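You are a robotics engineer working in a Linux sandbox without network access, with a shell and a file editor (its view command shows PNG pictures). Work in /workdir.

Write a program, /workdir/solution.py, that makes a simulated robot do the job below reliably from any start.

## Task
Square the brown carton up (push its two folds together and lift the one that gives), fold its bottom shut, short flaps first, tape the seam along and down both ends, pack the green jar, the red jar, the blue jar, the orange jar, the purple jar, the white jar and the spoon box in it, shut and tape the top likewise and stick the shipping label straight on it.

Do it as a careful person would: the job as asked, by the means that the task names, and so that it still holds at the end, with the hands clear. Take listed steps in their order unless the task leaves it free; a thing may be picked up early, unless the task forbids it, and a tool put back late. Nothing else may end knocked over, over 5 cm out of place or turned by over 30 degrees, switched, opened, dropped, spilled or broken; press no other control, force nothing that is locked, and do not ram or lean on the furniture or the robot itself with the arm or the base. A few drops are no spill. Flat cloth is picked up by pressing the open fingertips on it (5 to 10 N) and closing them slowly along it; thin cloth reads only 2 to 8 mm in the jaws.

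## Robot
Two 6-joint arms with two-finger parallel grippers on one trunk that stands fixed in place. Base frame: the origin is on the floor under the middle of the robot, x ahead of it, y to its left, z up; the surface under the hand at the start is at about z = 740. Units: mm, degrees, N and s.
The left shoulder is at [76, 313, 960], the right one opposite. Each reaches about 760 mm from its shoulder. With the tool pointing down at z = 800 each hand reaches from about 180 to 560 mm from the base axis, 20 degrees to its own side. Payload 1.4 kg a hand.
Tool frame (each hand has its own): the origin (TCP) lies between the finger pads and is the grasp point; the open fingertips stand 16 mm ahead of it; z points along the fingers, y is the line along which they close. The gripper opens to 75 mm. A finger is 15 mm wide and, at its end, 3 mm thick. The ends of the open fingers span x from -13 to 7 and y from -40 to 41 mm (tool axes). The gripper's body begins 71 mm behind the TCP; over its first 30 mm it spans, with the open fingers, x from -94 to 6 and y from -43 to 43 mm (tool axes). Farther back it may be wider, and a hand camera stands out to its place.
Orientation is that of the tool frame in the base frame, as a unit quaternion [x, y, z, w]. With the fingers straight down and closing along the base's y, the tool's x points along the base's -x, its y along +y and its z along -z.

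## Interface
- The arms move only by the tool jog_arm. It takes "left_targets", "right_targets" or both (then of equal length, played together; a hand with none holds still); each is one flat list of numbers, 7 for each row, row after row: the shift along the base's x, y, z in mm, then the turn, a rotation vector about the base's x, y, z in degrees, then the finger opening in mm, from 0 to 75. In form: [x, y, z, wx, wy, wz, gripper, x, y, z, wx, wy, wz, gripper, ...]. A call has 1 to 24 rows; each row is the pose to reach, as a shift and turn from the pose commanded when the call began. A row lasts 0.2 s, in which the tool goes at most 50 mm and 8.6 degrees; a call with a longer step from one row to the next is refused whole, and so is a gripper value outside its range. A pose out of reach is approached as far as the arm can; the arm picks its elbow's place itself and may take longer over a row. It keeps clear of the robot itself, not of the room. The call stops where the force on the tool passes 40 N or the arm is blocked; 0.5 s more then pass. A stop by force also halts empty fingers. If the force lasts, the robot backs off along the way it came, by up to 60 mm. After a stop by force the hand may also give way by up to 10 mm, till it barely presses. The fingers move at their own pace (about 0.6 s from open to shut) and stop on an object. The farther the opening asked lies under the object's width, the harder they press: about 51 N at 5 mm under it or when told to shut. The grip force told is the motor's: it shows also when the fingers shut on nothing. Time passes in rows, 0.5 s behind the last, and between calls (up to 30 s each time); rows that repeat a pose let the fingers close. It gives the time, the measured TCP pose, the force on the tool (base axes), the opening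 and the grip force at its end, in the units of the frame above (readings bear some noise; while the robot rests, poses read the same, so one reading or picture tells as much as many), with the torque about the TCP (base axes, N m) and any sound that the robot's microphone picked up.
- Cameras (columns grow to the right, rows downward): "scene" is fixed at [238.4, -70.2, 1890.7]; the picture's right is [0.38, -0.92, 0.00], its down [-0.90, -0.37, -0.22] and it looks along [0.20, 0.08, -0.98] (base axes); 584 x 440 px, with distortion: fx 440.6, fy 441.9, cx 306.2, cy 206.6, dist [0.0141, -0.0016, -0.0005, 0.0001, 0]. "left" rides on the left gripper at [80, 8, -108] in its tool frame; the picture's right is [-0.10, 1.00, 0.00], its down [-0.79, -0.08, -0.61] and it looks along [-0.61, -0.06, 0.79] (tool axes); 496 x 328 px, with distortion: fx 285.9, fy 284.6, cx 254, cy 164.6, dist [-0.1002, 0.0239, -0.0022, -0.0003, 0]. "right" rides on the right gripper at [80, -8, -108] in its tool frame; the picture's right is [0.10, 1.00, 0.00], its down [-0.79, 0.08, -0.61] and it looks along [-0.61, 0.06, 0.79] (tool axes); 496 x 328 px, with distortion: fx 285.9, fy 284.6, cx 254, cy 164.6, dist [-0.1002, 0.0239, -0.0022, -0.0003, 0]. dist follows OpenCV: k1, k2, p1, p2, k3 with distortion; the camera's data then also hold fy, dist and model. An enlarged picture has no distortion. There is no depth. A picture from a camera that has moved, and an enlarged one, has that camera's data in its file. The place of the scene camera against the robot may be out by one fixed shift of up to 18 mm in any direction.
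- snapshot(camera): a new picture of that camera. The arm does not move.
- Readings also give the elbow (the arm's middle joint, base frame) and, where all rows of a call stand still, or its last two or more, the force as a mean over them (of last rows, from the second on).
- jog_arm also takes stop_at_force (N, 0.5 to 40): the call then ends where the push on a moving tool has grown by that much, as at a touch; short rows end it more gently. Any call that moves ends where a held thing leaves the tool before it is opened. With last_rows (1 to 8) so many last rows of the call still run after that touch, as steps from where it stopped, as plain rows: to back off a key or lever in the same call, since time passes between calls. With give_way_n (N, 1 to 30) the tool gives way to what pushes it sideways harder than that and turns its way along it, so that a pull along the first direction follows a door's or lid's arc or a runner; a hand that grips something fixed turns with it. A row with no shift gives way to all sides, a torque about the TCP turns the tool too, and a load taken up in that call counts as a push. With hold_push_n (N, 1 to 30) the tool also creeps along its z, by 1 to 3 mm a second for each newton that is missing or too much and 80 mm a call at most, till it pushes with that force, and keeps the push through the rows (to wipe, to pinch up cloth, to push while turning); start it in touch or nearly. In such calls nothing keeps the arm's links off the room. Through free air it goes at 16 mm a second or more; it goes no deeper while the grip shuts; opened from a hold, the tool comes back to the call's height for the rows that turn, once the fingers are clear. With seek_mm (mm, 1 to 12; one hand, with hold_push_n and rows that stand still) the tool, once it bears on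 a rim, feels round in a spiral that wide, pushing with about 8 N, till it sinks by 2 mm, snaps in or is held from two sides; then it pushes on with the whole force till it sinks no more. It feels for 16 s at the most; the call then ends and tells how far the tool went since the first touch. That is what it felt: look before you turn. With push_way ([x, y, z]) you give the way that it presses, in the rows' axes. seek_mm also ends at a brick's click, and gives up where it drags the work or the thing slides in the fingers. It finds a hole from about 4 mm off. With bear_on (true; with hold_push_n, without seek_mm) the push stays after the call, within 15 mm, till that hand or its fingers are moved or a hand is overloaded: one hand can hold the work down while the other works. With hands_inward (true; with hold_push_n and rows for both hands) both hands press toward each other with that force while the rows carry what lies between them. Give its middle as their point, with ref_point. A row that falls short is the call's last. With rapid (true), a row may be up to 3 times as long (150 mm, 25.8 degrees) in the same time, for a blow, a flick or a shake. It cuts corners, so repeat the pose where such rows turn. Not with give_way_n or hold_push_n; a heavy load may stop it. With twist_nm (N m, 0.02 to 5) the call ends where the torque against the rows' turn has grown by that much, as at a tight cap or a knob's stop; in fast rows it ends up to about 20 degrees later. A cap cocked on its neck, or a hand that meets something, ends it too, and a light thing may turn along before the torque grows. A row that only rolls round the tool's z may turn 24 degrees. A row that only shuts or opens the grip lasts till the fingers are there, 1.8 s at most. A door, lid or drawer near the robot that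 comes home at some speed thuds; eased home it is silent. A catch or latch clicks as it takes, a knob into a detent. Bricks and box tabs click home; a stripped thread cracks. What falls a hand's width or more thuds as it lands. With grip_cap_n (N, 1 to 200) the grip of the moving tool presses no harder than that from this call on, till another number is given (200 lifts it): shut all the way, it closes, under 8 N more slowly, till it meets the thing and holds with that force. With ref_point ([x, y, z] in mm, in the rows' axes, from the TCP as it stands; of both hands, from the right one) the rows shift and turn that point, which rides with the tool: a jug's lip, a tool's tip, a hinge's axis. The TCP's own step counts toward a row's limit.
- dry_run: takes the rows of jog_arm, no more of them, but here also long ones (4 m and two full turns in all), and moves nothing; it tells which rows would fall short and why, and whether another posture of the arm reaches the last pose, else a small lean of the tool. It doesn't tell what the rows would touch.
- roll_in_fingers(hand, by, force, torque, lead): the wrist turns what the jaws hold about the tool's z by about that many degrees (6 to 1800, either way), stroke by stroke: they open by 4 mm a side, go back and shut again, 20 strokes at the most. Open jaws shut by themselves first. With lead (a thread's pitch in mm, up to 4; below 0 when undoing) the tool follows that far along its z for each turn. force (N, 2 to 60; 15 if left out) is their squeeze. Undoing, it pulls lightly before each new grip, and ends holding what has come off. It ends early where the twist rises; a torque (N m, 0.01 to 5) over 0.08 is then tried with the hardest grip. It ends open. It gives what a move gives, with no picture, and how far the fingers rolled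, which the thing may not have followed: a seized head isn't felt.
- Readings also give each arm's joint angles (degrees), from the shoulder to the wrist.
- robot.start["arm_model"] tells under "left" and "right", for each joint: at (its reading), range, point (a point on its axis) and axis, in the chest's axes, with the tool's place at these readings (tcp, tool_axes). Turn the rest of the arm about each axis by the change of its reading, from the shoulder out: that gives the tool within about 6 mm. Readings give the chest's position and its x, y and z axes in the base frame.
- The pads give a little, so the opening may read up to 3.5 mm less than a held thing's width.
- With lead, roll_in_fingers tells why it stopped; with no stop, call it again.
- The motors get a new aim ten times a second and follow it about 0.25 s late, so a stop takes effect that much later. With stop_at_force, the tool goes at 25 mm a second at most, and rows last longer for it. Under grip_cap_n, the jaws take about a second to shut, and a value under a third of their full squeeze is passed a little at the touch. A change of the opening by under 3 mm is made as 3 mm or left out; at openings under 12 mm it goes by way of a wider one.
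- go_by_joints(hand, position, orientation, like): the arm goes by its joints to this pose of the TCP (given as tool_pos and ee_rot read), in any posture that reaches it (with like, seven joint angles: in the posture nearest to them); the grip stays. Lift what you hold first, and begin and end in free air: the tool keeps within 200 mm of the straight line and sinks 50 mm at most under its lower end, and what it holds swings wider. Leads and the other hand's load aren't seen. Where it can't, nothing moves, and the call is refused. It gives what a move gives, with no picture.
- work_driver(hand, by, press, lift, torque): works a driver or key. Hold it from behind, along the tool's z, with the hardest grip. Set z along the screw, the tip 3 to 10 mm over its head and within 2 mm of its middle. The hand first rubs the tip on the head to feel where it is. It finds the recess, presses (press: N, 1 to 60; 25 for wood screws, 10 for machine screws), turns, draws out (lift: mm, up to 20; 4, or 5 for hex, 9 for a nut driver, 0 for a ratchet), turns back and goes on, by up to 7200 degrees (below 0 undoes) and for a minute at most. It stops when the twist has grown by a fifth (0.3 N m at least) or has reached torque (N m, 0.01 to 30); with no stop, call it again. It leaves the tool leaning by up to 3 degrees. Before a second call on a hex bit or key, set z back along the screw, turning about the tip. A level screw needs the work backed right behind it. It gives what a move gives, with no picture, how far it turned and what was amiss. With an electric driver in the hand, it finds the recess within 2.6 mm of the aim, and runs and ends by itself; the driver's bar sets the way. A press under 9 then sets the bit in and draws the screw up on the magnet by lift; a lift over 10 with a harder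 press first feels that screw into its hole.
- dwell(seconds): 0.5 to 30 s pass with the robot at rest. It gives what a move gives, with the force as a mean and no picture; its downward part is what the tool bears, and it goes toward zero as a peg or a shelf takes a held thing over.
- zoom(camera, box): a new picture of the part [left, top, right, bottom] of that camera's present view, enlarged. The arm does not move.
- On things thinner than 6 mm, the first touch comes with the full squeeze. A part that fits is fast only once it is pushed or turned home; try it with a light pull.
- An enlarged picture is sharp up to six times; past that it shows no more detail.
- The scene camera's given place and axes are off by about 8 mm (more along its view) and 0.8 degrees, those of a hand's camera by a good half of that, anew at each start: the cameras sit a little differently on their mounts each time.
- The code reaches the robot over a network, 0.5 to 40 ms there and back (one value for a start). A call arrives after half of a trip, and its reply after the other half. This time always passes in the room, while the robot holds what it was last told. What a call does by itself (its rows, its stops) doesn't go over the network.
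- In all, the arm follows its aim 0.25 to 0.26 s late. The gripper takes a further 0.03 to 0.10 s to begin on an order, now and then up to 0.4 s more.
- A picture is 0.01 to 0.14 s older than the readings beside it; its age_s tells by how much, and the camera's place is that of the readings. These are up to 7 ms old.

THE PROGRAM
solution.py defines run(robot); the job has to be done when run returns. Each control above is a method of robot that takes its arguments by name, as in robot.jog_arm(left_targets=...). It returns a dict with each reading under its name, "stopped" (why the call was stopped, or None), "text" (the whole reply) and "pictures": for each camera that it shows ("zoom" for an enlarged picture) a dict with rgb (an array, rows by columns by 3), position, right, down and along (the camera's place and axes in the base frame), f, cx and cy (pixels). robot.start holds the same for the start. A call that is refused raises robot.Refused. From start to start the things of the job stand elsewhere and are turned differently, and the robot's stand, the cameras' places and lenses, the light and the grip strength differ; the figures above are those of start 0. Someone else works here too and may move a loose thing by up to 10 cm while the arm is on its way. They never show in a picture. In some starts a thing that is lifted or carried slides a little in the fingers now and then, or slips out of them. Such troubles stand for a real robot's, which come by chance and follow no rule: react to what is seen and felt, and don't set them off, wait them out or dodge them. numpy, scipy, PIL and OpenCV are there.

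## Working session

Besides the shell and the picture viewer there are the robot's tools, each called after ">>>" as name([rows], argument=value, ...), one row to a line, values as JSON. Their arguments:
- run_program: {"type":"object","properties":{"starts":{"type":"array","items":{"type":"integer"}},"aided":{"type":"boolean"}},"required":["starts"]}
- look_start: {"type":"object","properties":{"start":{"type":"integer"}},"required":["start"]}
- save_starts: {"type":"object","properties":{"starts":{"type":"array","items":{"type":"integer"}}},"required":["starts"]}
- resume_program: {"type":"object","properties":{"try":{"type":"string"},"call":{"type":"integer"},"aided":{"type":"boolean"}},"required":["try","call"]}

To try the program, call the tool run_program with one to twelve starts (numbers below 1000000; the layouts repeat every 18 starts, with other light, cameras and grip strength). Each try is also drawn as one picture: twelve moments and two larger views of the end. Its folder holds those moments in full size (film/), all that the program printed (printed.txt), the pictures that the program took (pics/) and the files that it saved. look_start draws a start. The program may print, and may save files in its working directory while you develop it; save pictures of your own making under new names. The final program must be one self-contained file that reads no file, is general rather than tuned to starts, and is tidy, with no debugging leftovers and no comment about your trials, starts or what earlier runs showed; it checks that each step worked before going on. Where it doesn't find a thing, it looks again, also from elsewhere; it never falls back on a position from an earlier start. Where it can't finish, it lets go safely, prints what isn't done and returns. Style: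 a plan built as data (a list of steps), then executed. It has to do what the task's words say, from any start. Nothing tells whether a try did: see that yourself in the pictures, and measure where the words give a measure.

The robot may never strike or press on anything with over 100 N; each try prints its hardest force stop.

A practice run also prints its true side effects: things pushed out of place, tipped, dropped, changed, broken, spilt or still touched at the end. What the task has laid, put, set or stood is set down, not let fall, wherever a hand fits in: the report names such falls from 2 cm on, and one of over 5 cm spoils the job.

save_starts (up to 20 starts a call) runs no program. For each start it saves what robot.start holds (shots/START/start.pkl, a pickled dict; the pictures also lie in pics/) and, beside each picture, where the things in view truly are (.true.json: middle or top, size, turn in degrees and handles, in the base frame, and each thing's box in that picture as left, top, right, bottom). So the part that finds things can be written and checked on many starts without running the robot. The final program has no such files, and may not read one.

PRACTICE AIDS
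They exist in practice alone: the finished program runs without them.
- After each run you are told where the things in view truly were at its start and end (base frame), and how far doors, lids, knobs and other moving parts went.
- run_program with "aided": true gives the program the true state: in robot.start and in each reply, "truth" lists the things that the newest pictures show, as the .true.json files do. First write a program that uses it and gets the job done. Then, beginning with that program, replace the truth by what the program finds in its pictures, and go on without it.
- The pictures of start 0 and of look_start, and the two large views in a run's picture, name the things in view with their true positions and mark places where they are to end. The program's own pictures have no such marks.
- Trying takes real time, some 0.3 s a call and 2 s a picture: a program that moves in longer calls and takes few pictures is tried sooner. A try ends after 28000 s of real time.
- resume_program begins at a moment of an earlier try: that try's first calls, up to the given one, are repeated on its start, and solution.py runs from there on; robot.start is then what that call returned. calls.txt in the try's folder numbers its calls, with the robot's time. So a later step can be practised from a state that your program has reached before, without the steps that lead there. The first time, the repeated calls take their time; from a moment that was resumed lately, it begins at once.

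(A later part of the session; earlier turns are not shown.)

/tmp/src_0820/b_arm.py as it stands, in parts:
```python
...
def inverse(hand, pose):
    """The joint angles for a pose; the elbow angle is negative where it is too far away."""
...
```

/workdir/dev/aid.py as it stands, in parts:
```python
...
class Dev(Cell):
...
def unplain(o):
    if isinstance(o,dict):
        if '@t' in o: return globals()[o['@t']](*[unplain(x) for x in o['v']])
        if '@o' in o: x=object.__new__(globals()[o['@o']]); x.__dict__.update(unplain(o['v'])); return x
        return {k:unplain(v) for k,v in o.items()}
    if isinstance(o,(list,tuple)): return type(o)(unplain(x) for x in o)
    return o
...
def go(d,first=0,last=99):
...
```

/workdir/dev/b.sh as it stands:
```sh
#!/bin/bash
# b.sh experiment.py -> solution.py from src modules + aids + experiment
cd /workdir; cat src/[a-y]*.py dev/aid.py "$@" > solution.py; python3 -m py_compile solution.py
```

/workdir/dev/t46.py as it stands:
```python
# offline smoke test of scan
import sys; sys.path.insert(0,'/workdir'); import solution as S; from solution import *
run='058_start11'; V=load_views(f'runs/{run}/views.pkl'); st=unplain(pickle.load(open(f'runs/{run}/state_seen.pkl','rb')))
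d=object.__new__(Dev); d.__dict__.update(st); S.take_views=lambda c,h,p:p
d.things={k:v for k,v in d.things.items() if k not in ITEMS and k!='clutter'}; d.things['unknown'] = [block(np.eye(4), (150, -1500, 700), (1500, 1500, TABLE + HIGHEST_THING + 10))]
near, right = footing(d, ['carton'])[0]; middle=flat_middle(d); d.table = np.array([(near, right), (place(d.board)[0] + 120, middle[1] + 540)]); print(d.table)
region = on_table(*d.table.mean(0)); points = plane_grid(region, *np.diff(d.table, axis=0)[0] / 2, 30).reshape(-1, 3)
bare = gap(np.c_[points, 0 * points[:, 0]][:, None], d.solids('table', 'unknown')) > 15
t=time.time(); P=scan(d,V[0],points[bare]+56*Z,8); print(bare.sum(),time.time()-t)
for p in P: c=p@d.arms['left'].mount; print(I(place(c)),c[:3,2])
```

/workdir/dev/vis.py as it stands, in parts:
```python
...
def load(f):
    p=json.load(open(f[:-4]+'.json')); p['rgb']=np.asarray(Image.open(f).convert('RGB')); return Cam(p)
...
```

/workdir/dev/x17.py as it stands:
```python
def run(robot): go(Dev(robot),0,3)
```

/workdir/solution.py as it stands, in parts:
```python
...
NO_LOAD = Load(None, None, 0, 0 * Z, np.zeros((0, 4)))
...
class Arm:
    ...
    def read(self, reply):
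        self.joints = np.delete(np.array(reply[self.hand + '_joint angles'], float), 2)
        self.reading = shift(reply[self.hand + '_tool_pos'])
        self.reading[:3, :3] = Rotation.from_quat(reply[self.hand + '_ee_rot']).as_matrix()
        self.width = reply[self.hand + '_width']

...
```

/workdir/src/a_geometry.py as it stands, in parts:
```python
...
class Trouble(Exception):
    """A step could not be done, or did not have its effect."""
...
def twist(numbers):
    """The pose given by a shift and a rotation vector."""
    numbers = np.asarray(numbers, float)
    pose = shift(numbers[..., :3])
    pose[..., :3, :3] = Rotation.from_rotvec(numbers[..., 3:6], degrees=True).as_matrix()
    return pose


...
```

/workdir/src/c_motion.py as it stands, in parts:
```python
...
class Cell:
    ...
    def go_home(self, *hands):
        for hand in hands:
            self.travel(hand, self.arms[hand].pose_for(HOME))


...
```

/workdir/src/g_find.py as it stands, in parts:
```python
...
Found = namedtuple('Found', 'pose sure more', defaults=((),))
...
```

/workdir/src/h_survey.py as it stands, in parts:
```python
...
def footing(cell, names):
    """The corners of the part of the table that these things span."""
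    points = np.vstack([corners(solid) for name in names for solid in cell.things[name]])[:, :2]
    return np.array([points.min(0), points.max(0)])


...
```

```bash
cd /workdir; python3 - <<'E'
f='/workdir/dev/aid.py'; s=open(f).read()
s=s.replace("        if '@t' in o: return","        if o.get('@t')=='Load' and len(o['v'])==3: return NO_LOAD\n        if '@t' in o: return")
open(f,'w').write(s)
E
dev/b.sh dev/x17.py; python3 dev/t46.py; grep -n "^def \|^class " solution.py | awk -F'[ (:]' '{print $3}' | sort | uniq -d
```

```text
[[ 291.2 -144.4]
 [ 808.9  612.9]]
269 6.080852270126343
[442 377 1207] [ 0.   0.3 -1. ]
[398 343 1180] [ 0.4 -0.2 -0.9]
[506 611 1109] [ 0.1 -0.4 -0.9]
[212 -17 1207] [ 0.3  0.2 -0.9]
[558 461 1180] [ 0.3 -0.3 -0.9]
[348 491 1180] [ 0.4 -0.4 -0.8]
[468 161 1180] [ 0.3 -0.3 -0.9]
[392 523 1207] [ 0.2 -0.2 -1. ]
find_box
run
take_view
```

```bash
cd /workdir; cat > dev/off.py <<'E'
"""plans the whole job offline from a recorded 'seen' state: no physics, perception assumed right.  off.py START [first [last]]"""
import sys,glob,pickle,os,time,numpy as np
sys.path.insert(0,'/workdir'); import solution as S
start=sys.argv[1]; first=int(sys.argv[2]) if len(sys.argv)>2 else 3; last=int(sys.argv[3]) if len(sys.argv)>3 else 99
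os.makedirs(f'/tmp/off{start}',exist_ok=True); os.chdir(f'/tmp/off{start}')
f=f'state_{first}.pkl' if first>3 else (sorted(glob.glob(f'/workdir/runs/*_start{start}/state_3.pkl')) or glob.glob(f'/workdir/runs/058_start{start}/state_seen.pkl'))[-1]
if len(sys.argv)>4: f=glob.glob(f'/workdir/runs/{sys.argv[4]}_start{start}/state_{first}.pkl')[0]
d=object.__new__(S.Dev); d.__dict__.update(S.unplain(pickle.load(open(f,'rb')))); d.log=[]; d.views=[]
if 'seen' in f: d.flat=d.sleeve; d.bottom_up=False; d.table=S.footing(d,('carton','feeder',*S.ITEMS))
class Fake:
    class Refused(Exception): pass
    def __init__(s): s.T={h:a.command for h,a in d.arms.items()}; s.r={'t':d.t}; s.jog_arm(**{h+'_targets':[0]*6+[a.opening] for h,a in d.arms.items()})
    def jog_arm(s,**kw):
        for h in S.HANDS:
            if h+'_targets' in kw:
                rows=np.reshape(kw[h+'_targets'],(-1,7)); n=len(rows); r=rows[-1]; T=S.twist([0,0,0,*r[3:6]])@s.T[h]; T[:3,3]=s.T[h][:3,3]+r[:3]; s.T[h]=T; q=S.inverse(h,T)
                s.r.update({h+'_tool_pos':list(T[:3,3]),h+'_ee_rot':list(S.Rotation.from_matrix(T[:3,:3]).as_quat()),h+'_width':r[6],h+'_joint angles':[*q[:2],0,*q[2:]]})
        s.r.update(t=s.r['t']+.5+.2*n,stopped=None,text='',pictures={}); return dict(s.r)
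    def dwell(s,seconds): return dict(s.r,**{h+'_mean force':[0,0,0] for h in S.HANDS})
d.robot=Fake(); S.FAKE=True; S.TRIES=1
def expect(ok,msg):
    if not ok and ('room' in msg or 'reach' in msg): raise S.Trouble(msg)
S.expect=expect; nop=lambda *a,**k:None
S.find_box=lambda c:np.array(c.upper); S.take_view=S.tape_rep=S.label_rep=nop
S.find_sleeve=S.find_item=S.find_label=lambda c,*a:c.go_home(*S.HANDS); S.find_gun=lambda c:c.go_home('right')
S.item_search=S.gun_search=lambda *a:(lambda v,near,r:S.Found(near,True)); S.Dev.st=S.Dev.ang=S.Dev.snap=nop; S.Dev.press=lambda *a,**k:0
S.go(d,first,last)
E
cat > dev/offs.sh <<'E'
#!/bin/bash
# offs.sh "starts" [first [last]] -> /tmp/offN.txt
cd /workdir; export OMP_NUM_THREADS=1 OPENBLAS_NUM_THREADS=1
echo $1 | tr ' ' '\n' | xargs -P2 -I{} sh -c "python3 dev/off.py {} $2 $3 > /tmp/off{}.txt 2>&1"
E
chmod +x dev/offs.sh; time timeout 570 dev/offs.sh "6 0"; grep -v "check\|^seen\|^short" /tmp/off6.txt | cut -c1-200
```

```text
== 3 square the carton up [call 166 t=248 real 0]
== 4 stand it bottom up [call 184 t=279 real 3]
stand -inf 1.68
carry [380 -40 860] [90] [np.float64(2.13), np.float64(1.56)]
== 5 fold the bottom shut [call 193 t=301 real 19]
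flaps [np.float64(1.97), np.float64(1.97)]
flaps [np.float64(2.02), np.float64(1.9)]
== 6 tape the bottom [call 207 t=344 real 27]
stand -inf 1.9
carry [420 -60 860] [133] [np.float64(2.21), np.float64(2.17)]
gun turn 2.076048303108378 [308 -471 769] [61]
tape [np.float64(2.03), np.float64(1.66)]
== 7 turn it right side up [call 257 t=470 real 36]
stand -inf 2.1
carry [400 -20 818] [90] [np.float64(2.11), np.float64(2.15)]
stand -inf 1.46
carry [360 -20 789] [90] [np.float64(1.95), np.float64(2.17)]
== 8 spread the short top flaps [call 275 t=511 real 65]
stand 1.37 1.57
flaps [np.float64(2.03), np.float64(2.03)]
== 9 pack the green jar [call 281 t=528 real 87]
pack green jar left Hold(lean=8, offset=0, depth=10) 1.2 1.69
== 10 pack the red jar [call 294 t=557 real 89]
pack red jar left Hold(lean=8, offset=0, depth=10) 1.82 1.69
== 11 pack the blue jar [call 306 t=583 real 91]
pack blue jar left Hold(lean=8, offset=0, depth=10) 1.88 1.69
== 12 pack the orange jar [call 319 t=612 real 93]
pack orange jar left Hold(lean=8, offset=0, depth=10) 2.18 1.69
== 13 pack the purple jar [call 331 t=638 real 95]
move purple jar left Hold(lean=30, offset=0, depth=13.0) 2.15 2.16 [255 254 790]
pack purple jar left Hold(lean=16, offset=0, depth=10) 2.17 1.76
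== 14 pack the white jar [call 356 t=691 real 97]
pack white jar left Hold(lean=16, offset=0, depth=10) 2.2 1.76
== 15 pack the spoon box [call 368 t=718 real 99]
move spoon box left Hold(lean=0, offset=35, depth=13) 1.82 2.01 [530 250 767]
pack spoon box left Hold(lean=-8, offset=44, depth=6) 1.37 1.02
== 16 raise the short top flaps [call 393 t=772 real 101]
flaps [np.float64(1.91), np.float64(1.91)]
== 17 fold the top shut [call 399 t=788 real 102]
stand -inf 1.55
carry [400 -40 789] [110] [np.float64(2.23), np.float64(2.2)]
tuck right 3 [np.float64(1.9), np.float64(1.1), np.float64(1.5)]
flaps [np.float64(1.96), np.float64(2.07)]
== 18 tape the top [call 428 t=872 real 122]
stand -inf 1.9
carry [420 -60 789] [133] [np.float64(2.2), np.float64(2.14)]
tape [np.float64(2.03), np.float64(1.7)]
== 19 stick the label on [call 468 t=982 real 130]
label 1.9515766520969895 2.1311046713644344 2.132495940107155
== 20 put the tape gun back [call 485 t=1028 real 140]
done []
real	2m38.339s
user	4m47.236s
sys	0m8.412s
```

```bash
cd /workdir; grep "FAIL\|CRASH\|done\|^stand\|move\|turn " /tmp/off0.txt | cut -c1-160 | tr '\n' '|'; echo 'def run(robot): go(Dev(robot))' > dev/x18.py; dev/b.sh dev/x18.py
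```

```text
stand -inf 1.4|stand -inf 1.67|gun turn 2.0701046709587434 [413 -523 769] [61]|== 7 turn it right side up [call 264 t=474 real 37]|stand -inf 2.08|stand -inf 1.35|stand 1.08 1.36|move green jar left Hold(lean=0, offset=0, depth=18.0) 1.7 2.13 [380 200 786]|move blue jar left Hold(lean=58, offset=0, depth=8.333333333333334) 1.65 1.93 [374 228 792]|move orange jar left Hold(lean=42, offset=0, depth=11.0) 2.16 2.17 [379 230 791]|move purple jar left Hold(lean=58, offset=0, depth=8.333333333333334) 2.11 1.93 [374 228 792]|move spoon box left Hold(lean=45, offset=0, depth=13) 1.79 1.66 [474 225 765]|stand 1.09 1.54|stand -inf 1.9|done []|
```

>>> run_program(starts=[1,4,12,13,14,15,16,17], aided=true)

```text
start 1: the program ran to its end; ended at 872 s after 508 calls; force stops 0; side effects: none; picture: runs/059_start1/film.png
truly, at the start (base frame, mm): brown carton middle [440.0, 66.0, 742.0], turned -81.0 degrees; green jar middle [291.0, 191.0, 768.0], turned -155.0 degrees; brown carton inside top [401.0, 60.0, 818.0], turned -81.0 degrees; red jar middle [297.0, 366.0, 768.0], turned -118.0 degrees; blue jar middle [317.0, 278.0, 768.0], turned -106.0 degrees; orange jar middle [408.0, 305.0, 768.0], turned 154.0 degrees; purple jar middle [590.0, 89.0, 768.0], turned 136.0 degrees; white jar middle [652.0, 331.0, 768.0], turned -111.0 degrees; spoon box middle [526.0, 259.0, 756.0], turned 46.0 degrees; shipping label middle [589.0, -420.0, 815.0], turned -101.0 degrees; brown carton back bottom flap middle [380.0, -95.0, 751.0], turned to 0.0 degrees (shut 90.0, open 0.0); brown carton front bottom flap middle [357.0, 54.0, 742.0], turned to 0.0 degrees (shut 90.0, open 0.0); brown carton left bottom flap middle [356.0, 89.0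, 748.0], turned to 0.0 degrees (shut 90.0, open 0.0); brown carton back wall middle [463.0, -82.0, 751.0], turned to 178.0 degrees (shut 90.0, open 0.0); brown carton left wall middle [435.0, 101.0, 748.0], turned to 2.0 degrees (shut 90.0, open 0.0); brown carton back top flap middle [546.0, -70.0, 751.0], turned to 0.0 degrees (shut 90.0, open 0.0)
truly, at the end (base frame, mm): brown carton middle [449.0, 121.0, 742.0], turned -93.0 degrees; green jar middle [290.0, 191.0, 768.0], turned -154.0 degrees; brown carton inside top [409.0, 123.0, 818.0], turned -93.0 degrees; red jar middle [297.0, 366.0, 768.0], turned -118.0 degrees; blue jar middle [317.0, 278.0, 768.0], turned -106.0 degrees; orange jar middle [408.0, 305.0, 768.0], turned 154.0 degrees; purple jar middle [593.0, 90.0, 768.0], turned 133.0 degrees; white jar middle [652.0, 331.0, 768.0], turned -111.0 degrees; spoon box middle [527.0, 294.0, 756.0], turned 24.0 degrees; shipping label middle [589.0, -420.0, 815.0], turned -101.0 degrees; red tape gun middle [433.0, -337.0, 769.0], turned 54.0 degrees; brown carton left bottom flap middle [371.0, 171.0, 782.0], turned to 0.0 degrees (shut 90.0, open 0.0); brown carton left wall middle [451.0, 167.0, 782.0], turned to 28.9 degrees (shut 90.0, open 0.0); red baby shorts middle [484.0, 520.0, 768.0], its own corners (two of the hem, then the upper outer ends) [[466.0, 465.0, 745.0], [430.0, 536.0, 745.0], [488.0, 559.0, 745.0], [520.0, 565.0, 746.0]], the middle of its top edge [475.0, 598.0, 773.0], 33% lying open; laundry basket middle [488.0, 525.0, 772.0], turned -90.0 degrees; brown carton left top flap middle [531.0, 162.0, 782.0], turned to 0.0 degrees (shut 90.0, open 0.0)
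truly, parts that move: brown carton back bottom flap turns from 90 (shut) to 0 (open) degrees: 0 at the start, 0 to 4.1 on the way, 0.1 at the end; brown carton front bottom flap turns from 90 (shut) to 0 (open) degrees: 0 at the start, 0 to 1.1 on the way, 0.8 at the end; brown carton left bottom flap turns from 90 (shut) to 0 (open) degrees: 0 at the start, 0 to 0 on the way, 0 at the end; brown carton back wall turns from 90 (shut) to 0 (open) degrees: 178 at the start, 82.3 to 178 on the way, 151.1 at the end; brown carton left wall turns from 90 (shut) to 0 (open) degrees: 2 at the start, 2 to 97.7 on the way, 28.9 at the end; brown carton back top flap turns from 90 (shut) to 0 (open) degrees: 0 at the start, 0 to 0 on the way, 0 at the end; brown carton left top flap turns from 90 (shut) to 0 (open) degrees: 0 at the start, 0 to 0 on the way, 0 at the end; brown carton front top flap turns from 90 (shut) to 0 (open) degrees: 0 at the start, 0 to 0.6 on the way, 0.6 at the end
FAILED 6 tape the bottom ['there is no room for the hands', 'there is no room for the hands', 'there is no room for the hands']

start 4: the program did not end by itself; ended at 196 s after 124 calls; force stops 0; side effects: none; picture: runs/059_start4/film.png
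truly, at the start (base frame, mm): brown carton middle [415.0, 54.0, 742.0], turned -78.0 degrees; green jar middle [485.0, 230.0, 768.0], turned -31.0 degrees; brown carton inside top [377.0, 46.0, 818.0], turned -78.0 degrees; red jar middle [351.0, 425.0, 768.0], turned -67.0 degrees; blue jar middle [574.0, 292.0, 768.0], turned 163.0 degrees; orange jar middle [773.0, 245.0, 768.0], turned 43.0 degrees; purple jar middle [373.0, 234.0, 768.0], turned -100.0 degrees; white jar middle [450.0, 319.0, 768.0], turned 18.0 degrees; spoon box middle [664.0, 230.0, 756.0], turned -86.0 degrees; shipping label middle [673.0, -432.0, 815.0], turned -95.0 degrees; brown carton front bottom flap middle [334.0, 37.0, 742.0], turned to 0.0 degrees (shut 90.0, open 0.0); brown carton back bottom flap middle [365.0, -110.0, 751.0], turned to 0.0 degrees (shut 90.0, open 0.0); brown carton left bottom flap middle [330.0, 72.0, 748.0], turned to 0.0 degrees (shut 90.0, open 0.0); brown carton right bottom flap middle [376.0, -143.0, 744.0], turned to -0.0 degrees (shut 90.0, open 0.0); brown carton back wall middle [447.0, -92.0, 751.0], turned to 178.0 degrees (shut 90.0, open 0.0); brown carton left wall middle [408.0, 89.0, 748.0], turned to 2.0 degrees (shut 90.0, open 0.0)
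truly, at the end (base frame, mm): green jar middle [485.0, 230.0, 768.0], turned -31.0 degrees; red jar middle [351.0, 425.0, 768.0], turned -67.0 degrees; blue jar middle [574.0, 292.0, 768.0], turned 163.0 degrees; orange jar middle [773.0, 245.0, 768.0], turned 43.0 degrees; purple jar middle [373.0, 234.0, 768.0], turned -100.0 degrees; white jar middle [450.0, 319.0, 768.0], turned 18.0 degrees; spoon box middle [664.0, 230.0, 756.0], turned -86.0 degrees; shipping label middle [673.0, -432.0, 815.0], turned -95.0 degrees; red tape gun middle [504.0, -279.0, 769.0], turned -1.0 degrees; brown carton right bottom flap middle [376.0, -143.0, 744.0], turned to -0.0 degrees (shut 90.0, open 0.0); brown carton back bottom flap middle [365.0, -110.0, 751.0], turned to 0.0 degrees (shut 90.0, open 0.0); brown carton right wall middle [454.0, -127.0, 744.0], turned to 2.0 degrees (shut 90.0, open 0.0); laundry basket middle [538.0, 525.0, 772.0], turned -90.0 degrees; brown carton left wall middle [408.0, 89.0, 748.0], turned to 2.0 degrees (shut 90.0, open 0.0); brown carton back wall middle [447.0, -92.0, 751.0], turned to 178.0 degrees (shut 90.0, open 0.0); brown carton left bottom flap middle [330.0, 72.0, 748.0], turned to 0.0 degrees (shut 90.0, open 0.0)
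truly, parts that move: brown carton front bottom flap turns from 90 (shut) to 0 (open) degrees: 0 at the start, 0 to 0 on the way, 0 at the end; brown carton back bottom flap turns from 90 (shut) to 0 (open) degrees: 0 at the start, 0 to 0 on the way, 0 at the end; brown carton left bottom flap turns from 90 (shut) to 0 (open) degrees: 0 at the start, 0 to 0 on the way, 0 at the end; brown carton right bottom flap turns from 90 (shut) to 0 (open) degrees: -0 at the start, -0 to -0 on the way, -0 at the end; brown carton back wall turns from 90 (shut) to 0 (open) degrees: 178 at the start, 178 to 178 on the way, 178 at the end; brown carton left wall turns from 90 (shut) to 0 (open) degrees: 2 at the start, 2 to 2 on the way, 2 at the end; brown carton left top flap turns from 90 (shut) to 0 (open) degrees: 0 at the start, 0 to 0 on the way, 0 at the end; brown carton front top flap turns from 90 (shut) to 0 (open) degrees: 0 at the start, 0 to 0 on the way, 0 at the end

start 12: the program did not end by itself; ended at 204 s after 121 calls; force stops 0; side effects: none; picture: runs/059_start12/film.png
truly, at the start (base frame, mm): brown carton middle [392.0, 55.0, 742.0], turned -91.0 degrees; green jar middle [242.0, 281.0, 768.0], turned -9.0 degrees; brown carton inside top [352.0, 56.0, 818.0], turned -91.0 degrees; red jar middle [318.0, 309.0, 768.0], turned 19.0 degrees; blue jar middle [263.0, 205.0, 768.0], turned 50.0 degrees; orange jar middle [417.0, 376.0, 768.0], turned 3.0 degrees; purple jar middle [585.0, 290.0, 768.0], turned 18.0 degrees; white jar middle [468.0, 223.0, 768.0], turned -79.0 degrees; spoon box middle [567.0, 22.0, 756.0], turned 92.0 degrees; shipping label middle [518.0, -425.0, 815.0], turned -92.0 degrees; brown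 carton back bottom flap middle [304.0, -92.0, 751.0], turned to 0.0 degrees (shut 90.0, open 0.0); brown carton front bottom flap middle [308.0, 57.0, 742.0], turned to 0.0 degrees (shut 90.0, open 0.0); brown carton back wall middle [388.0, -94.0, 751.0], turned to 178.0 degrees (shut 90.0, open 0.0); brown carton left bottom flap middle [313.0, 92.0, 748.0], turned to 0.0 degrees (shut 90.0, open 0.0); brown carton left wall middle [393.0, 90.0, 748.0], turned to 2.0 degrees (shut 90.0, open 0.0); brown carton back top flap middle [472.0, -97.0, 751.0], turned to 0.0 degrees (shut 90.0, open 0.0)
truly, at the end (base frame, mm): brown carton middle [392.0, 55.0, 742.0], turned -91.0 degrees; green jar middle [242.0, 281.0, 768.0], turned -9.0 degrees; brown carton inside top [352.0, 56.0, 818.0], turned -91.0 degrees; red jar middle [318.0, 309.0, 768.0], turned 19.0 degrees; blue jar middle [263.0, 205.0, 768.0], turned 50.0 degrees; orange jar middle [417.0, 376.0, 768.0], turned 3.0 degrees; purple jar middle [585.0, 290.0, 768.0], turned 18.0 degrees; white jar middle [468.0, 223.0, 768.0], turned -79.0 degrees; spoon box middle [567.0, 22.0, 756.0], turned 92.0 degrees; shipping label middle [518.0, -425.0, 815.0], turned -92.0 degrees; red tape gun middle [421.0, -273.0, 769.0], turned -2.0 degrees; red baby shorts middle [434.0, 520.0, 768.0], its own corners (two of the hem, then the upper outer ends) [[416.0, 465.0, 745.0], [380.0, 536.0, 745.0], [438.0, 559.0, 745.0], [470.0, 564.0, 746.0]], the middle of its top edge [425.0, 597.0, 773.0], 33% lying open; label feeder middle [544.0, -426.0, 777.0], turned -92.0 degrees; laundry basket middle [438.0, 525.0, 772.0], turned -90.0 degrees; brown carton right wall middle [387.0, -130.0, 744.0], turned to 2.0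 degrees (shut 90.0, open 0.0); brown carton back bottom flap middle [304.0, -92.0, 751.0], turned to 0.0 degrees (shut 90.0, open 0.0)
truly, parts that move: brown carton back bottom flap turns from 90 (shut) to 0 (open) degrees: 0 at the start, 0 to 0 on the way, 0 at the end; brown carton front bottom flap turns from 90 (shut) to 0 (open) degrees: 0 at the start, 0 to 0 on the way, 0 at the end; brown carton back wall turns from 90 (shut) to 0 (open) degrees: 178 at the start, 178 to 178 on the way, 178 at the end; brown carton left bottom flap turns from 90 (shut) to 0 (open) degrees: 0 at the start, 0 to 0 on the way, 0 at the end; brown carton left wall turns from 90 (shut) to 0 (open) degrees: 2 at the start, 2 to 2 on the way, 2 at the end; brown carton back top flap turns from 90 (shut) to 0 (open) degrees: 0 at the start, 0 to 0 on the way, 0 at the end; brown carton left top flap turns from 90 (shut) to 0 (open) degrees: 0 at the start, 0 to 0 on the way, 0 at the end; brown carton front top flap turns from 90 (shut) to 0 (open) degrees: 0 at the start, 0 to 0 on the way, 0 at the end

start 13: the program did not end by itself; ended at 186 s after 113 calls; force stops 0; side effects: none; picture: runs/059_start13/film.png
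truly, at the start (base frame, mm): brown carton middle [357.0, 172.0, 742.0], turned -88.0 degrees; green jar middle [201.0, 251.0, 768.0], turned 60.0 degrees; brown carton inside top [317.0, 171.0, 818.0], turned -88.0 degrees; red jar middle [261.0, 429.0, 768.0], turned -62.0 degrees; blue jar middle [375.0, 325.0, 768.0], turned 179.0 degrees; orange jar middle [367.0, 439.0, 768.0], turned 46.0 degrees; purple jar middle [505.0, 313.0, 768.0], turned -39.0 degrees; white jar middle [453.0, 397.0, 768.0], turned 16.0 degrees; spoon box middle [625.0, 370.0, 756.0], turned 102.0 degrees; shipping label middle [414.0, -335.0, 815.0], turned -92.0 degrees; brown carton back bottom flap middle [277.0, 20.0, 751.0], turned to 0.0 degrees (shut 90.0, open 0.0); brown carton back wall middle [361.0, 22.0, 751.0], turned to 178.0 degrees (shut 90.0, open 0.0); brown carton front bottom flap middle [273.0, 170.0, 742.0], turned to 0.0 degrees (shut 90.0, open 0.0); brown carton left bottom flap middle [276.0, 205.0, 748.0], turned to 0.0 degrees (shut 90.0, open 0.0); brown carton back top flap middle [445.0, 24.0, 751.0], turned to 0.0 degrees (shut 90.0, open 0.0); brown carton left wall middle [356.0, 207.0, 748.0], turned to 2.0 degrees (shut 90.0, open 0.0)
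truly, at the end (base frame, mm): brown carton middle [357.0, 172.0, 742.0], turned -88.0 degrees; green jar middle [201.0, 251.0, 768.0], turned 60.0 degrees; brown carton inside top [317.0, 171.0, 818.0], turned -88.0 degrees; red jar middle [261.0, 429.0, 768.0], turned -62.0 degrees; blue jar middle [375.0, 325.0, 768.0], turned 179.0 degrees; orange jar middle [367.0, 439.0, 768.0], turned 46.0 degrees; purple jar middle [505.0, 313.0, 768.0], turned -39.0 degrees; white jar middle [453.0, 397.0, 768.0], turned 16.0 degrees; spoon box middle [625.0, 370.0, 756.0], turned 102.0 degrees; shipping label middle [414.0, -335.0, 815.0], turned -92.0 degrees; label feeder middle [440.0, -336.0, 777.0], turned -92.0 degrees; brown carton left wall middle [356.0, 207.0, 748.0], turned to 2.0 degrees (shut 90.0, open 0.0); brown carton left bottom flap middle [276.0, 205.0, 748.0], turned to 0.0 degrees (shut 90.0, open 0.0); red tape gun middle [389.0, -167.0, 769.0], turned -2.0 degrees; brown carton left top flap middle [436.0, 209.0, 748.0], turned to 0.0 degrees (shut 90.0, open 0.0); bearing bush middle [408.0, -510.0, 749.0], turned -90.0 degrees
truly, parts that move: brown carton back bottom flap turns from 90 (shut) to 0 (open) degrees: 0 at the start, 0 to 0 on the way, 0 at the end; brown carton back wall turns from 90 (shut) to 0 (open) degrees: 178 at the start, 178 to 178 on the way, 178 at the end; brown carton front bottom flap turns from 90 (shut) to 0 (open) degrees: 0 at the start, 0 to 0 on the way, 0 at the end; brown carton left bottom flap turns from 90 (shut) to 0 (open) degrees: 0 at the start, 0 to 0 on the way, 0 at the end; brown carton back top flap turns from 90 (shut) to 0 (open) degrees: 0 at the start, 0 to 0 on the way, 0 at the end; brown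 carton left wall turns from 90 (shut) to 0 (open) degrees: 2 at the start, 2 to 2 on the way, 2 at the end; brown carton left top flap turns from 90 (shut) to 0 (open) degrees: 0 at the start, 0 to 0 on the way, 0 at the end; brown carton front top flap turns from 90 (shut) to 0 (open) degrees: 0 at the start, 0 to 0 on the way, 0 at the end

start 14: the program ran to its end; ended at 864 s after 460 calls; force stops 0; side effects: carton is still touched; carton front bottom is still touched; picture: runs/059_start14/film.png
truly, at the start (base frame, mm): brown carton middle [518.0, 53.0, 742.0], turned -90.0 degrees; green jar middle [374.0, 224.0, 768.0], turned -52.0 degrees; brown carton inside top [479.0, 53.0, 818.0], turned -90.0 degrees; red jar middle [458.0, 225.0, 768.0], turned 3.0 degrees; blue jar middle [702.0, 64.0, 768.0], turned 65.0 degrees; orange jar middle [780.0, 287.0, 768.0], turned -125.0 degrees; purple jar middle [577.0, 264.0, 768.0], turned -51.0 degrees; white jar middle [679.0, 214.0, 768.0], turned -2.0 degrees; spoon box middle [703.0, 315.0, 756.0], turned 92.0 degrees; shipping label middle [549.0, -434.0, 815.0], turned -85.0 degrees; brown carton left bottom flap middle [439.0, 89.0, 748.0], turned to 0.0 degrees (shut 90.0, open 0.0); brown carton back bottom flap middle [434.0, -96.0, 751.0], turned to 0.0 degrees (shut 90.0, open 0.0); brown carton front bottom flap middle [435.0, 54.0, 742.0], turned to 0.0 degrees (shut 90.0, open 0.0); brown carton left wall middle [519.0, 88.0, 748.0], turned to 2.0 degrees (shut 90.0, open 0.0); brown carton right bottom flap middle [438.0, -132.0, 744.0], turned to -0.0 degrees (shut 90.0, open 0.0); brown carton back wall middle [518.0, -97.0, 751.0], turned to 178.0 degrees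 (shut 90.0, open 0.0)
truly, at the end (base frame, mm): brown carton middle [259.0, 6.0, 824.0], turned -41.0 degrees; green jar middle [374.0, 224.0, 768.0], turned -52.0 degrees; red jar middle [458.0, 225.0, 768.0], turned 3.0 degrees; blue jar middle [702.0, 64.0, 768.0], turned 65.0 degrees; orange jar middle [780.0, 287.0, 768.0], turned -125.0 degrees; purple jar middle [577.0, 264.0, 768.0], turned -51.0 degrees; white jar middle [679.0, 214.0, 768.0], turned -2.0 degrees; spoon box middle [703.0, 315.0, 756.0], turned 92.0 degrees; shipping label middle [549.0, -434.0, 815.0], turned -85.0 degrees; brown carton back wall middle [320.0, 138.0, 876.0], turned to 87.6 degrees (shut 90.0, open 0.0); brown carton back bottom flap middle [263.0, 112.0, 917.0], turned to 52.9 degrees (shut 90.0, open 0.0); red tape gun middle [441.0, -298.0, 769.0], turned 54.0 degrees; brown carton back top flap middle [375.0, 137.0, 812.0], turned to 0.3 degrees (shut 90.0, open 0.0); brown carton left bottom flap middle [216.0, 114.0, 843.0], turned to 88.8 degrees (shut 90.0, open 0.0); brown carton right bottom flap middle [308.0, 30.0, 922.0], turned to 88.8 degrees (shut 90.0, open 0.0); brown carton left wall middle [219.0, 134.0, 790.0], turned to 92.4 degrees (shut 90.0, open 0.0)
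truly, parts that move: brown carton left bottom flap turns from 90 (shut) to 0 (open) degrees: 0 at the start, 0 to 157.8 on the way, 88.8 at the end; brown carton back bottom flap turns from 90 (shut) to 0 (open) degrees: 0 at the start, -1.3 to 90.3 on the way, 52.9 at the end; brown carton front bottom flap turns from 90 (shut) to 0 (open) degrees: 0 at the start, -1.4 to 90.4 on the way, 55.8 at the end; brown carton left wall turns from 90 (shut) to 0 (open) degrees: 2 at the start, 2 to 135 on the way, 92.4 at the end; brown carton right bottom flap turns from 90 (shut) to 0 (open) degrees: -0 at the start, -1.2 to 159.8 on the way, 88.8 at the end; brown carton back wall turns from 90 (shut) to 0 (open) degrees: 178 at the start, 45 to 178 on the way, 87.6 at the end; brown carton left top flap turns from 90 (shut) to 0 (open) degrees: 0 at the start, -1.1 to 0.8 on the way, 0.8 at the end; brown carton right wall turns from 90 (shut) to 0 (open) degrees: 2 at the start, 2 to 135 on the way, 92.4 at the end
FAILED 6 tape the bottom ['the left hand slid off the lid', 'there is no room for the carton', 'there is no room for the hands']

start 15: the program ran to its end; ended at 370 s after 243 calls; force stops 0; side effects: none; picture: runs/059_start15/film.png
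truly, at the start (base frame, mm): brown carton middle [424.0, -54.0, 742.0], turned -71.0 degrees; green jar middle [711.0, 192.0, 768.0], turned -175.0 degrees; brown carton inside top [386.0, -67.0, 818.0], turned -71.0 degrees; red jar middle [358.0, 265.0, 768.0], turned 6.0 degrees; blue jar middle [364.0, 118.0, 768.0], turned -105.0 degrees; orange jar middle [450.0, 205.0, 768.0], turned 178.0 degrees; purple jar middle [530.0, 228.0, 768.0], turned -121.0 degrees; white jar middle [541.0, 129.0, 768.0], turned 56.0 degrees; spoon box middle [637.0, 143.0, 756.0], turned 74.0 degrees; shipping label middle [590.0, -523.0, 815.0], turned -85.0 degrees; brown carton left bottom flap middle [337.0, -47.0, 748.0], turned to 0.0 degrees (shut 90.0, open 0.0); brown carton front bottom flap middle [344.0, -81.0, 742.0], turned to 0.0 degrees (shut 90.0, open 0.0); brown carton left wall middle [412.0, -20.0, 748.0], turned to 2.0 degrees (shut 90.0, open 0.0); brown carton back bottom flap middle [394.0, -223.0, 751.0], turned to 0.0 degrees (shut 90.0, open 0.0); brown carton back wall middle [473.0, -195.0, 751.0], turned to 178.0 degrees (shut 90.0, open 0.0); brown carton left top flap middle [487.0, 6.0, 748.0], turned to 0.0 degrees (shut 90.0, open 0.0)
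truly, at the end (base frame, mm): brown carton middle [424.0, -54.0, 742.0], turned -71.0 degrees; green jar middle [711.0, 192.0, 768.0], turned -175.0 degrees; brown carton inside top [386.0, -67.0, 818.0], turned -71.0 degrees; red jar middle [358.0, 265.0, 768.0], turned 6.0 degrees; blue jar middle [364.0, 118.0, 768.0], turned -105.0 degrees; orange jar middle [450.0, 205.0, 768.0], turned 178.0 degrees; purple jar middle [530.0, 228.0, 768.0], turned -121.0 degrees; white jar middle [455.0, 143.0, 768.0], turned 57.0 degrees; spoon box middle [637.0, 143.0, 756.0], turned 74.0 degrees; shipping label middle [590.0, -523.0, 815.0], turned -85.0 degrees; brown carton back bottom flap middle [394.0, -223.0, 751.0], turned to 0.0 degrees (shut 90.0, open 0.0); red tape gun middle [503.0, -372.0, 769.0], turned -2.0 degrees; red baby shorts middle [534.0, 420.0, 768.0], its own corners (two of the hem, then the upper outer ends) [[516.0, 365.0, 745.0], [480.0, 436.0, 745.0], [538.0, 459.0, 745.0], [570.0, 465.0, 746.0]], the middle of its top edge [525.0, 498.0, 773.0], 33% lying open; laundry basket middle [538.0, 425.0, 772.0], turned -90.0 degrees; brown carton back wall middle [473.0, -195.0, 751.0], turned to 178.0 degrees (shut 90.0, open 0.0); brown carton front bottom flap middle [344.0, -81.0, 742.0], turned to 0.0 degrees (shut 90.0, open 0.0)
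truly, parts that move: brown carton left bottom flap turns from 90 (shut) to 0 (open) degrees: 0 at the start, 0 to 0 on the way, 0 at the end; brown carton front bottom flap turns from 90 (shut) to 0 (open) degrees: 0 at the start, 0 to 0 on the way, 0 at the end; brown carton left wall turns from 90 (shut) to 0 (open) degrees: 2 at the start, 2 to 2 on the way, 2 at the end; brown carton back bottom flap turns from 90 (shut) to 0 (open) degrees: 0 at the start, 0 to 0 on the way, 0 at the end; brown carton back wall turns from 90 (shut) to 0 (open) degrees: 178 at the start, 178 to 178 on the way, 178 at the end; brown carton left top flap turns from 90 (shut) to 0 (open) degrees: 0 at the start, 0 to 0 on the way, 0 at the end; brown carton front top flap turns from 90 (shut) to 0 (open) degrees: 0 at the start, 0 to 0 on the way, 0 at the end; brown carton back top flap turns from 90 (shut) to 0 (open) degrees: 0 at the start, 0 to 0 on the way, 0 at the end
CRASH 3 + Y))
                               ~~~~~^^^^^^^^^^
  File "solution.py", line 112, in place
    return pose[..., :3, 3]
           ~~~~^^^^^^^^^^^^
TypeError: 'NoneType' object is not subscriptable

start 16: the program ran to its end; ended at 1082 s after 573 calls; force stops 0; side effects: carton front bottom is still touched; picture: runs/059_start16/film.png
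truly, at the start (base frame, mm): brown carton middle [501.0, 17.0, 742.0], turned -93.0 degrees; green jar middle [388.0, 210.0, 768.0], turned 134.0 degrees; brown carton inside top [461.0, 19.0, 818.0], turned -93.0 degrees; red jar middle [516.0, 181.0, 768.0], turned -175.0 degrees; blue jar middle [724.0, 23.0, 768.0], turned 27.0 degrees; orange jar middle [689.0, 119.0, 768.0], turned -80.0 degrees; purple jar middle [772.0, 159.0, 768.0], turned 164.0 degrees; white jar middle [506.0, 267.0, 768.0], turned 1.0 degrees; spoon box middle [660.0, 228.0, 756.0], turned 128.0 degrees; shipping label middle [543.0, -477.0, 815.0], turned -85.0 degrees; brown carton back bottom flap middle [410.0, -129.0, 751.0], turned to 0.0 degrees (shut 90.0, open 0.0); brown carton right bottom flap middle [413.0, -164.0, 744.0], turned to -0.0 degrees (shut 90.0, open 0.0); brown carton front bottom flap middle [417.0, 21.0, 742.0], turned to 0.0 degrees (shut 90.0, open 0.0); brown carton back wall middle [494.0, -133.0, 751.0], turned to 178.0 degrees (shut 90.0, open 0.0); brown carton right wall middle [492.0, -168.0, 744.0], turned to 2.0 degrees (shut 90.0, open 0.0); brown carton left bottom flap middle [423.0, 56.0, 748.0], turned to 0.0 degrees (shut 90.0, open 0.0)
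truly, at the end (base frame, mm): brown carton middle [275.0, -52.0, 839.0], turned -22.0 degrees; green jar middle [389.0, 211.0, 768.0], turned 134.0 degrees; brown carton inside top [278.0, 21.0, 886.0], turned -22.0 degrees; red jar middle [516.0, 181.0, 768.0], turned -175.0 degrees; blue jar middle [724.0, 23.0, 768.0], turned 27.0 degrees; orange jar middle [689.0, 119.0, 768.0], turned -80.0 degrees; purple jar middle [772.0, 159.0, 768.0], turned 164.0 degrees; white jar middle [506.0, 267.0, 768.0], turned 1.0 degrees; spoon box middle [660.0, 228.0, 756.0], turned 128.0 degrees; shipping label middle [543.0, -477.0, 815.0], turned -85.0 degrees; red tape gun middle [436.0, -332.0, 769.0], turned 52.0 degrees; brown carton back wall middle [315.0, 95.0, 861.0], turned to 87.6 degrees (shut 90.0, open 0.0); brown carton back bottom flap middle [272.0, 67.0, 916.0], turned to 51.8 degrees (shut 90.0, open 0.0); brown carton front bottom flap middle [249.0, -25.0, 906.0], turned to 47.3 degrees (shut 90.0, open 0.0); brown carton right bottom flap middle [335.0, -4.0, 920.0], turned to 89.1 degrees (shut 90.0, open 0.0); brown carton right wall middle [387.0, -15.0, 901.0], turned to 92.4 degrees (shut 90.0, open 0.0)
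truly, parts that move: brown carton back bottom flap turns from 90 (shut) to 0 (open) degrees: 0 at the start, 0 to 90.7 on the way, 51.8 at the end; brown carton right bottom flap turns from 90 (shut) to 0 (open) degrees: -0 at the start, -0 to 160.1 on the way, 89.1 at the end; brown carton front bottom flap turns from 90 (shut) to 0 (open) degrees: 0 at the start, 0 to 90.6 on the way, 47.3 at the end; brown carton back wall turns from 90 (shut) to 0 (open) degrees: 178 at the start, 45 to 178 on the way, 87.6 at the end; brown carton right wall turns from 90 (shut) to 0 (open) degrees: 2 at the start, 2 to 135 on the way, 92.4 at the end; brown carton left bottom flap turns from 90 (shut) to 0 (open) degrees: 0 at the start, 0 to 160.3 on the way, 89.4 at the end; brown carton left wall turns from 90 (shut) to 0 (open) degrees: 2 at the start, 2 to 135 on the way, 87.4 at the end; brown carton right top flap turns from 90 (shut) to 0 (open) degrees: -0 at the start, -0 to 1.9 on the way, 1.3 at the end
FAILED 6 tape the bottom ['the left hand slid off the lid', 'there is no room for the hands', 'the left hand slid off the lid']

start 17: the program ran to its end; ended at 887 s after 483 calls; force stops 2, the hardest at 49 N; side effects: parcel white broken; picture: runs/059_start17/film.png
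truly, at the start (base frame, mm): brown carton middle [309.0, 81.0, 742.0], turned -92.0 degrees; green jar middle [281.0, 329.0, 768.0], turned -97.0 degrees; brown carton inside top [269.0, 83.0, 818.0], turned -92.0 degrees; red jar middle [360.0, 329.0, 768.0], turned -92.0 degrees; blue jar middle [556.0, 74.0, 768.0], turned 177.0 degrees; orange jar middle [232.0, 435.0, 768.0], turned -162.0 degrees; purple jar middle [594.0, 240.0, 768.0], turned 88.0 degrees; white jar middle [273.0, 245.0, 768.0], turned 140.0 degrees; spoon box middle [467.0, 262.0, 756.0], turned 166.0 degrees; shipping label middle [441.0, -425.0, 815.0], turned -87.0 degrees; brown carton back wall middle [302.0, -68.0, 751.0], turned to 178.0 degrees (shut 90.0, open 0.0); brown carton back bottom flap middle [219.0, -65.0, 751.0], turned to 0.0 degrees (shut 90.0, open 0.0); brown carton right wall middle [301.0, -104.0, 744.0], turned to 2.0 degrees (shut 90.0, open 0.0); brown carton right bottom flap middle [221.0, -100.0, 744.0], turned to -0.0 degrees (shut 90.0, open 0.0); brown carton front bottom flap middle [225.0, 85.0, 742.0], turned to 0.0 degrees (shut 90.0, open 0.0); brown carton back top flap middle [386.0, -72.0, 751.0], turned to 0.0 degrees (shut 90.0, open 0.0)
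truly, at the end (base frame, mm): brown carton middle [256.0, 161.0, 859.0], turned -30.0 degrees; brown carton inside top [290.0, 219.0, 914.0], turned -30.0 degrees; blue jar middle [556.0, 74.0, 768.0], turned 177.0 degrees; purple jar middle [594.0, 240.0, 768.0], turned 88.0 degrees; spoon box middle [467.0, 261.0, 756.0], turned 166.0 degrees; shipping label middle [441.0, -425.0, 815.0], turned -87.0 degrees; brown carton back bottom flap middle [310.0, 255.0, 957.0], turned to 45.3 degrees (shut 90.0, open 0.0); brown carton back wall middle [331.0, 291.0, 891.0], turned to 89.6 degrees (shut 90.0, open 0.0); brown carton left bottom flap middle [226.0, 256.0, 916.0], turned to 90.2 degrees (shut 90.0, open 0.0); brown carton right bottom flap middle [353.0, 181.0, 917.0], turned to 88.8 degrees (shut 90.0, open 0.0); brown carton left wall middle [197.0, 283.0, 875.0], turned to 90.4 degrees (shut 90.0, open 0.0); brown carton front bottom flap middle [251.0, 151.0, 942.0], turned to 9.7 degrees (shut 90.0, open 0.0); brown carton right wall middle [390.0, 170.0, 875.0], turned to 90.4 degrees (shut 90.0, open 0.0); brown carton left top flap middle [206.0, 297.0, 797.0], turned to 1.3 degrees (shut 90.0, open 0.0); red tape gun middle [320.0, -309.0, 769.0], turned 70.0 degrees; brown carton right top flap middle [399.0, 184.0, 797.0], turned to 0.0 degrees (shut 90.0, open 0.0)
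truly, parts that move: brown carton back wall turns from 90 (shut) to 0 (open) degrees: 178 at the start, 45 to 178 on the way, 89.6 at the end; brown carton back bottom flap turns from 90 (shut) to 0 (open) degrees: 0 at the start, 0 to 90.4 on the way, 45.3 at the end; brown carton right wall turns from 90 (shut) to 0 (open) degrees: 2 at the start, 2 to 135 on the way, 90.4 at the end; brown carton right bottom flap turns from 90 (shut) to 0 (open) degrees: -0 at the start, -0 to 159.1 on the way, 88.8 at the end; brown carton front bottom flap turns from 90 (shut) to 0 (open) degrees: 0 at the start, 0 to 90.4 on the way, 9.7 at the end; brown carton back top flap turns from 90 (shut) to 0 (open) degrees: 0 at the start, 0 to 0.8 on the way, 0.8 at the end; brown carton left wall turns from 90 (shut) to 0 (open) degrees: 2 at the start, 2 to 135 on the way, 90.4 at the end; brown carton left top flap turns from 90 (shut) to 0 (open) degrees: 0 at the start, 0 to 1.3 on the way, 1.3 at the end
FAILED 6 tape the bottom ['stopped in row 8 (right hand): the force on the tool passed ', 'the left hand slid off the lid', 'there is no room for the hands']
```

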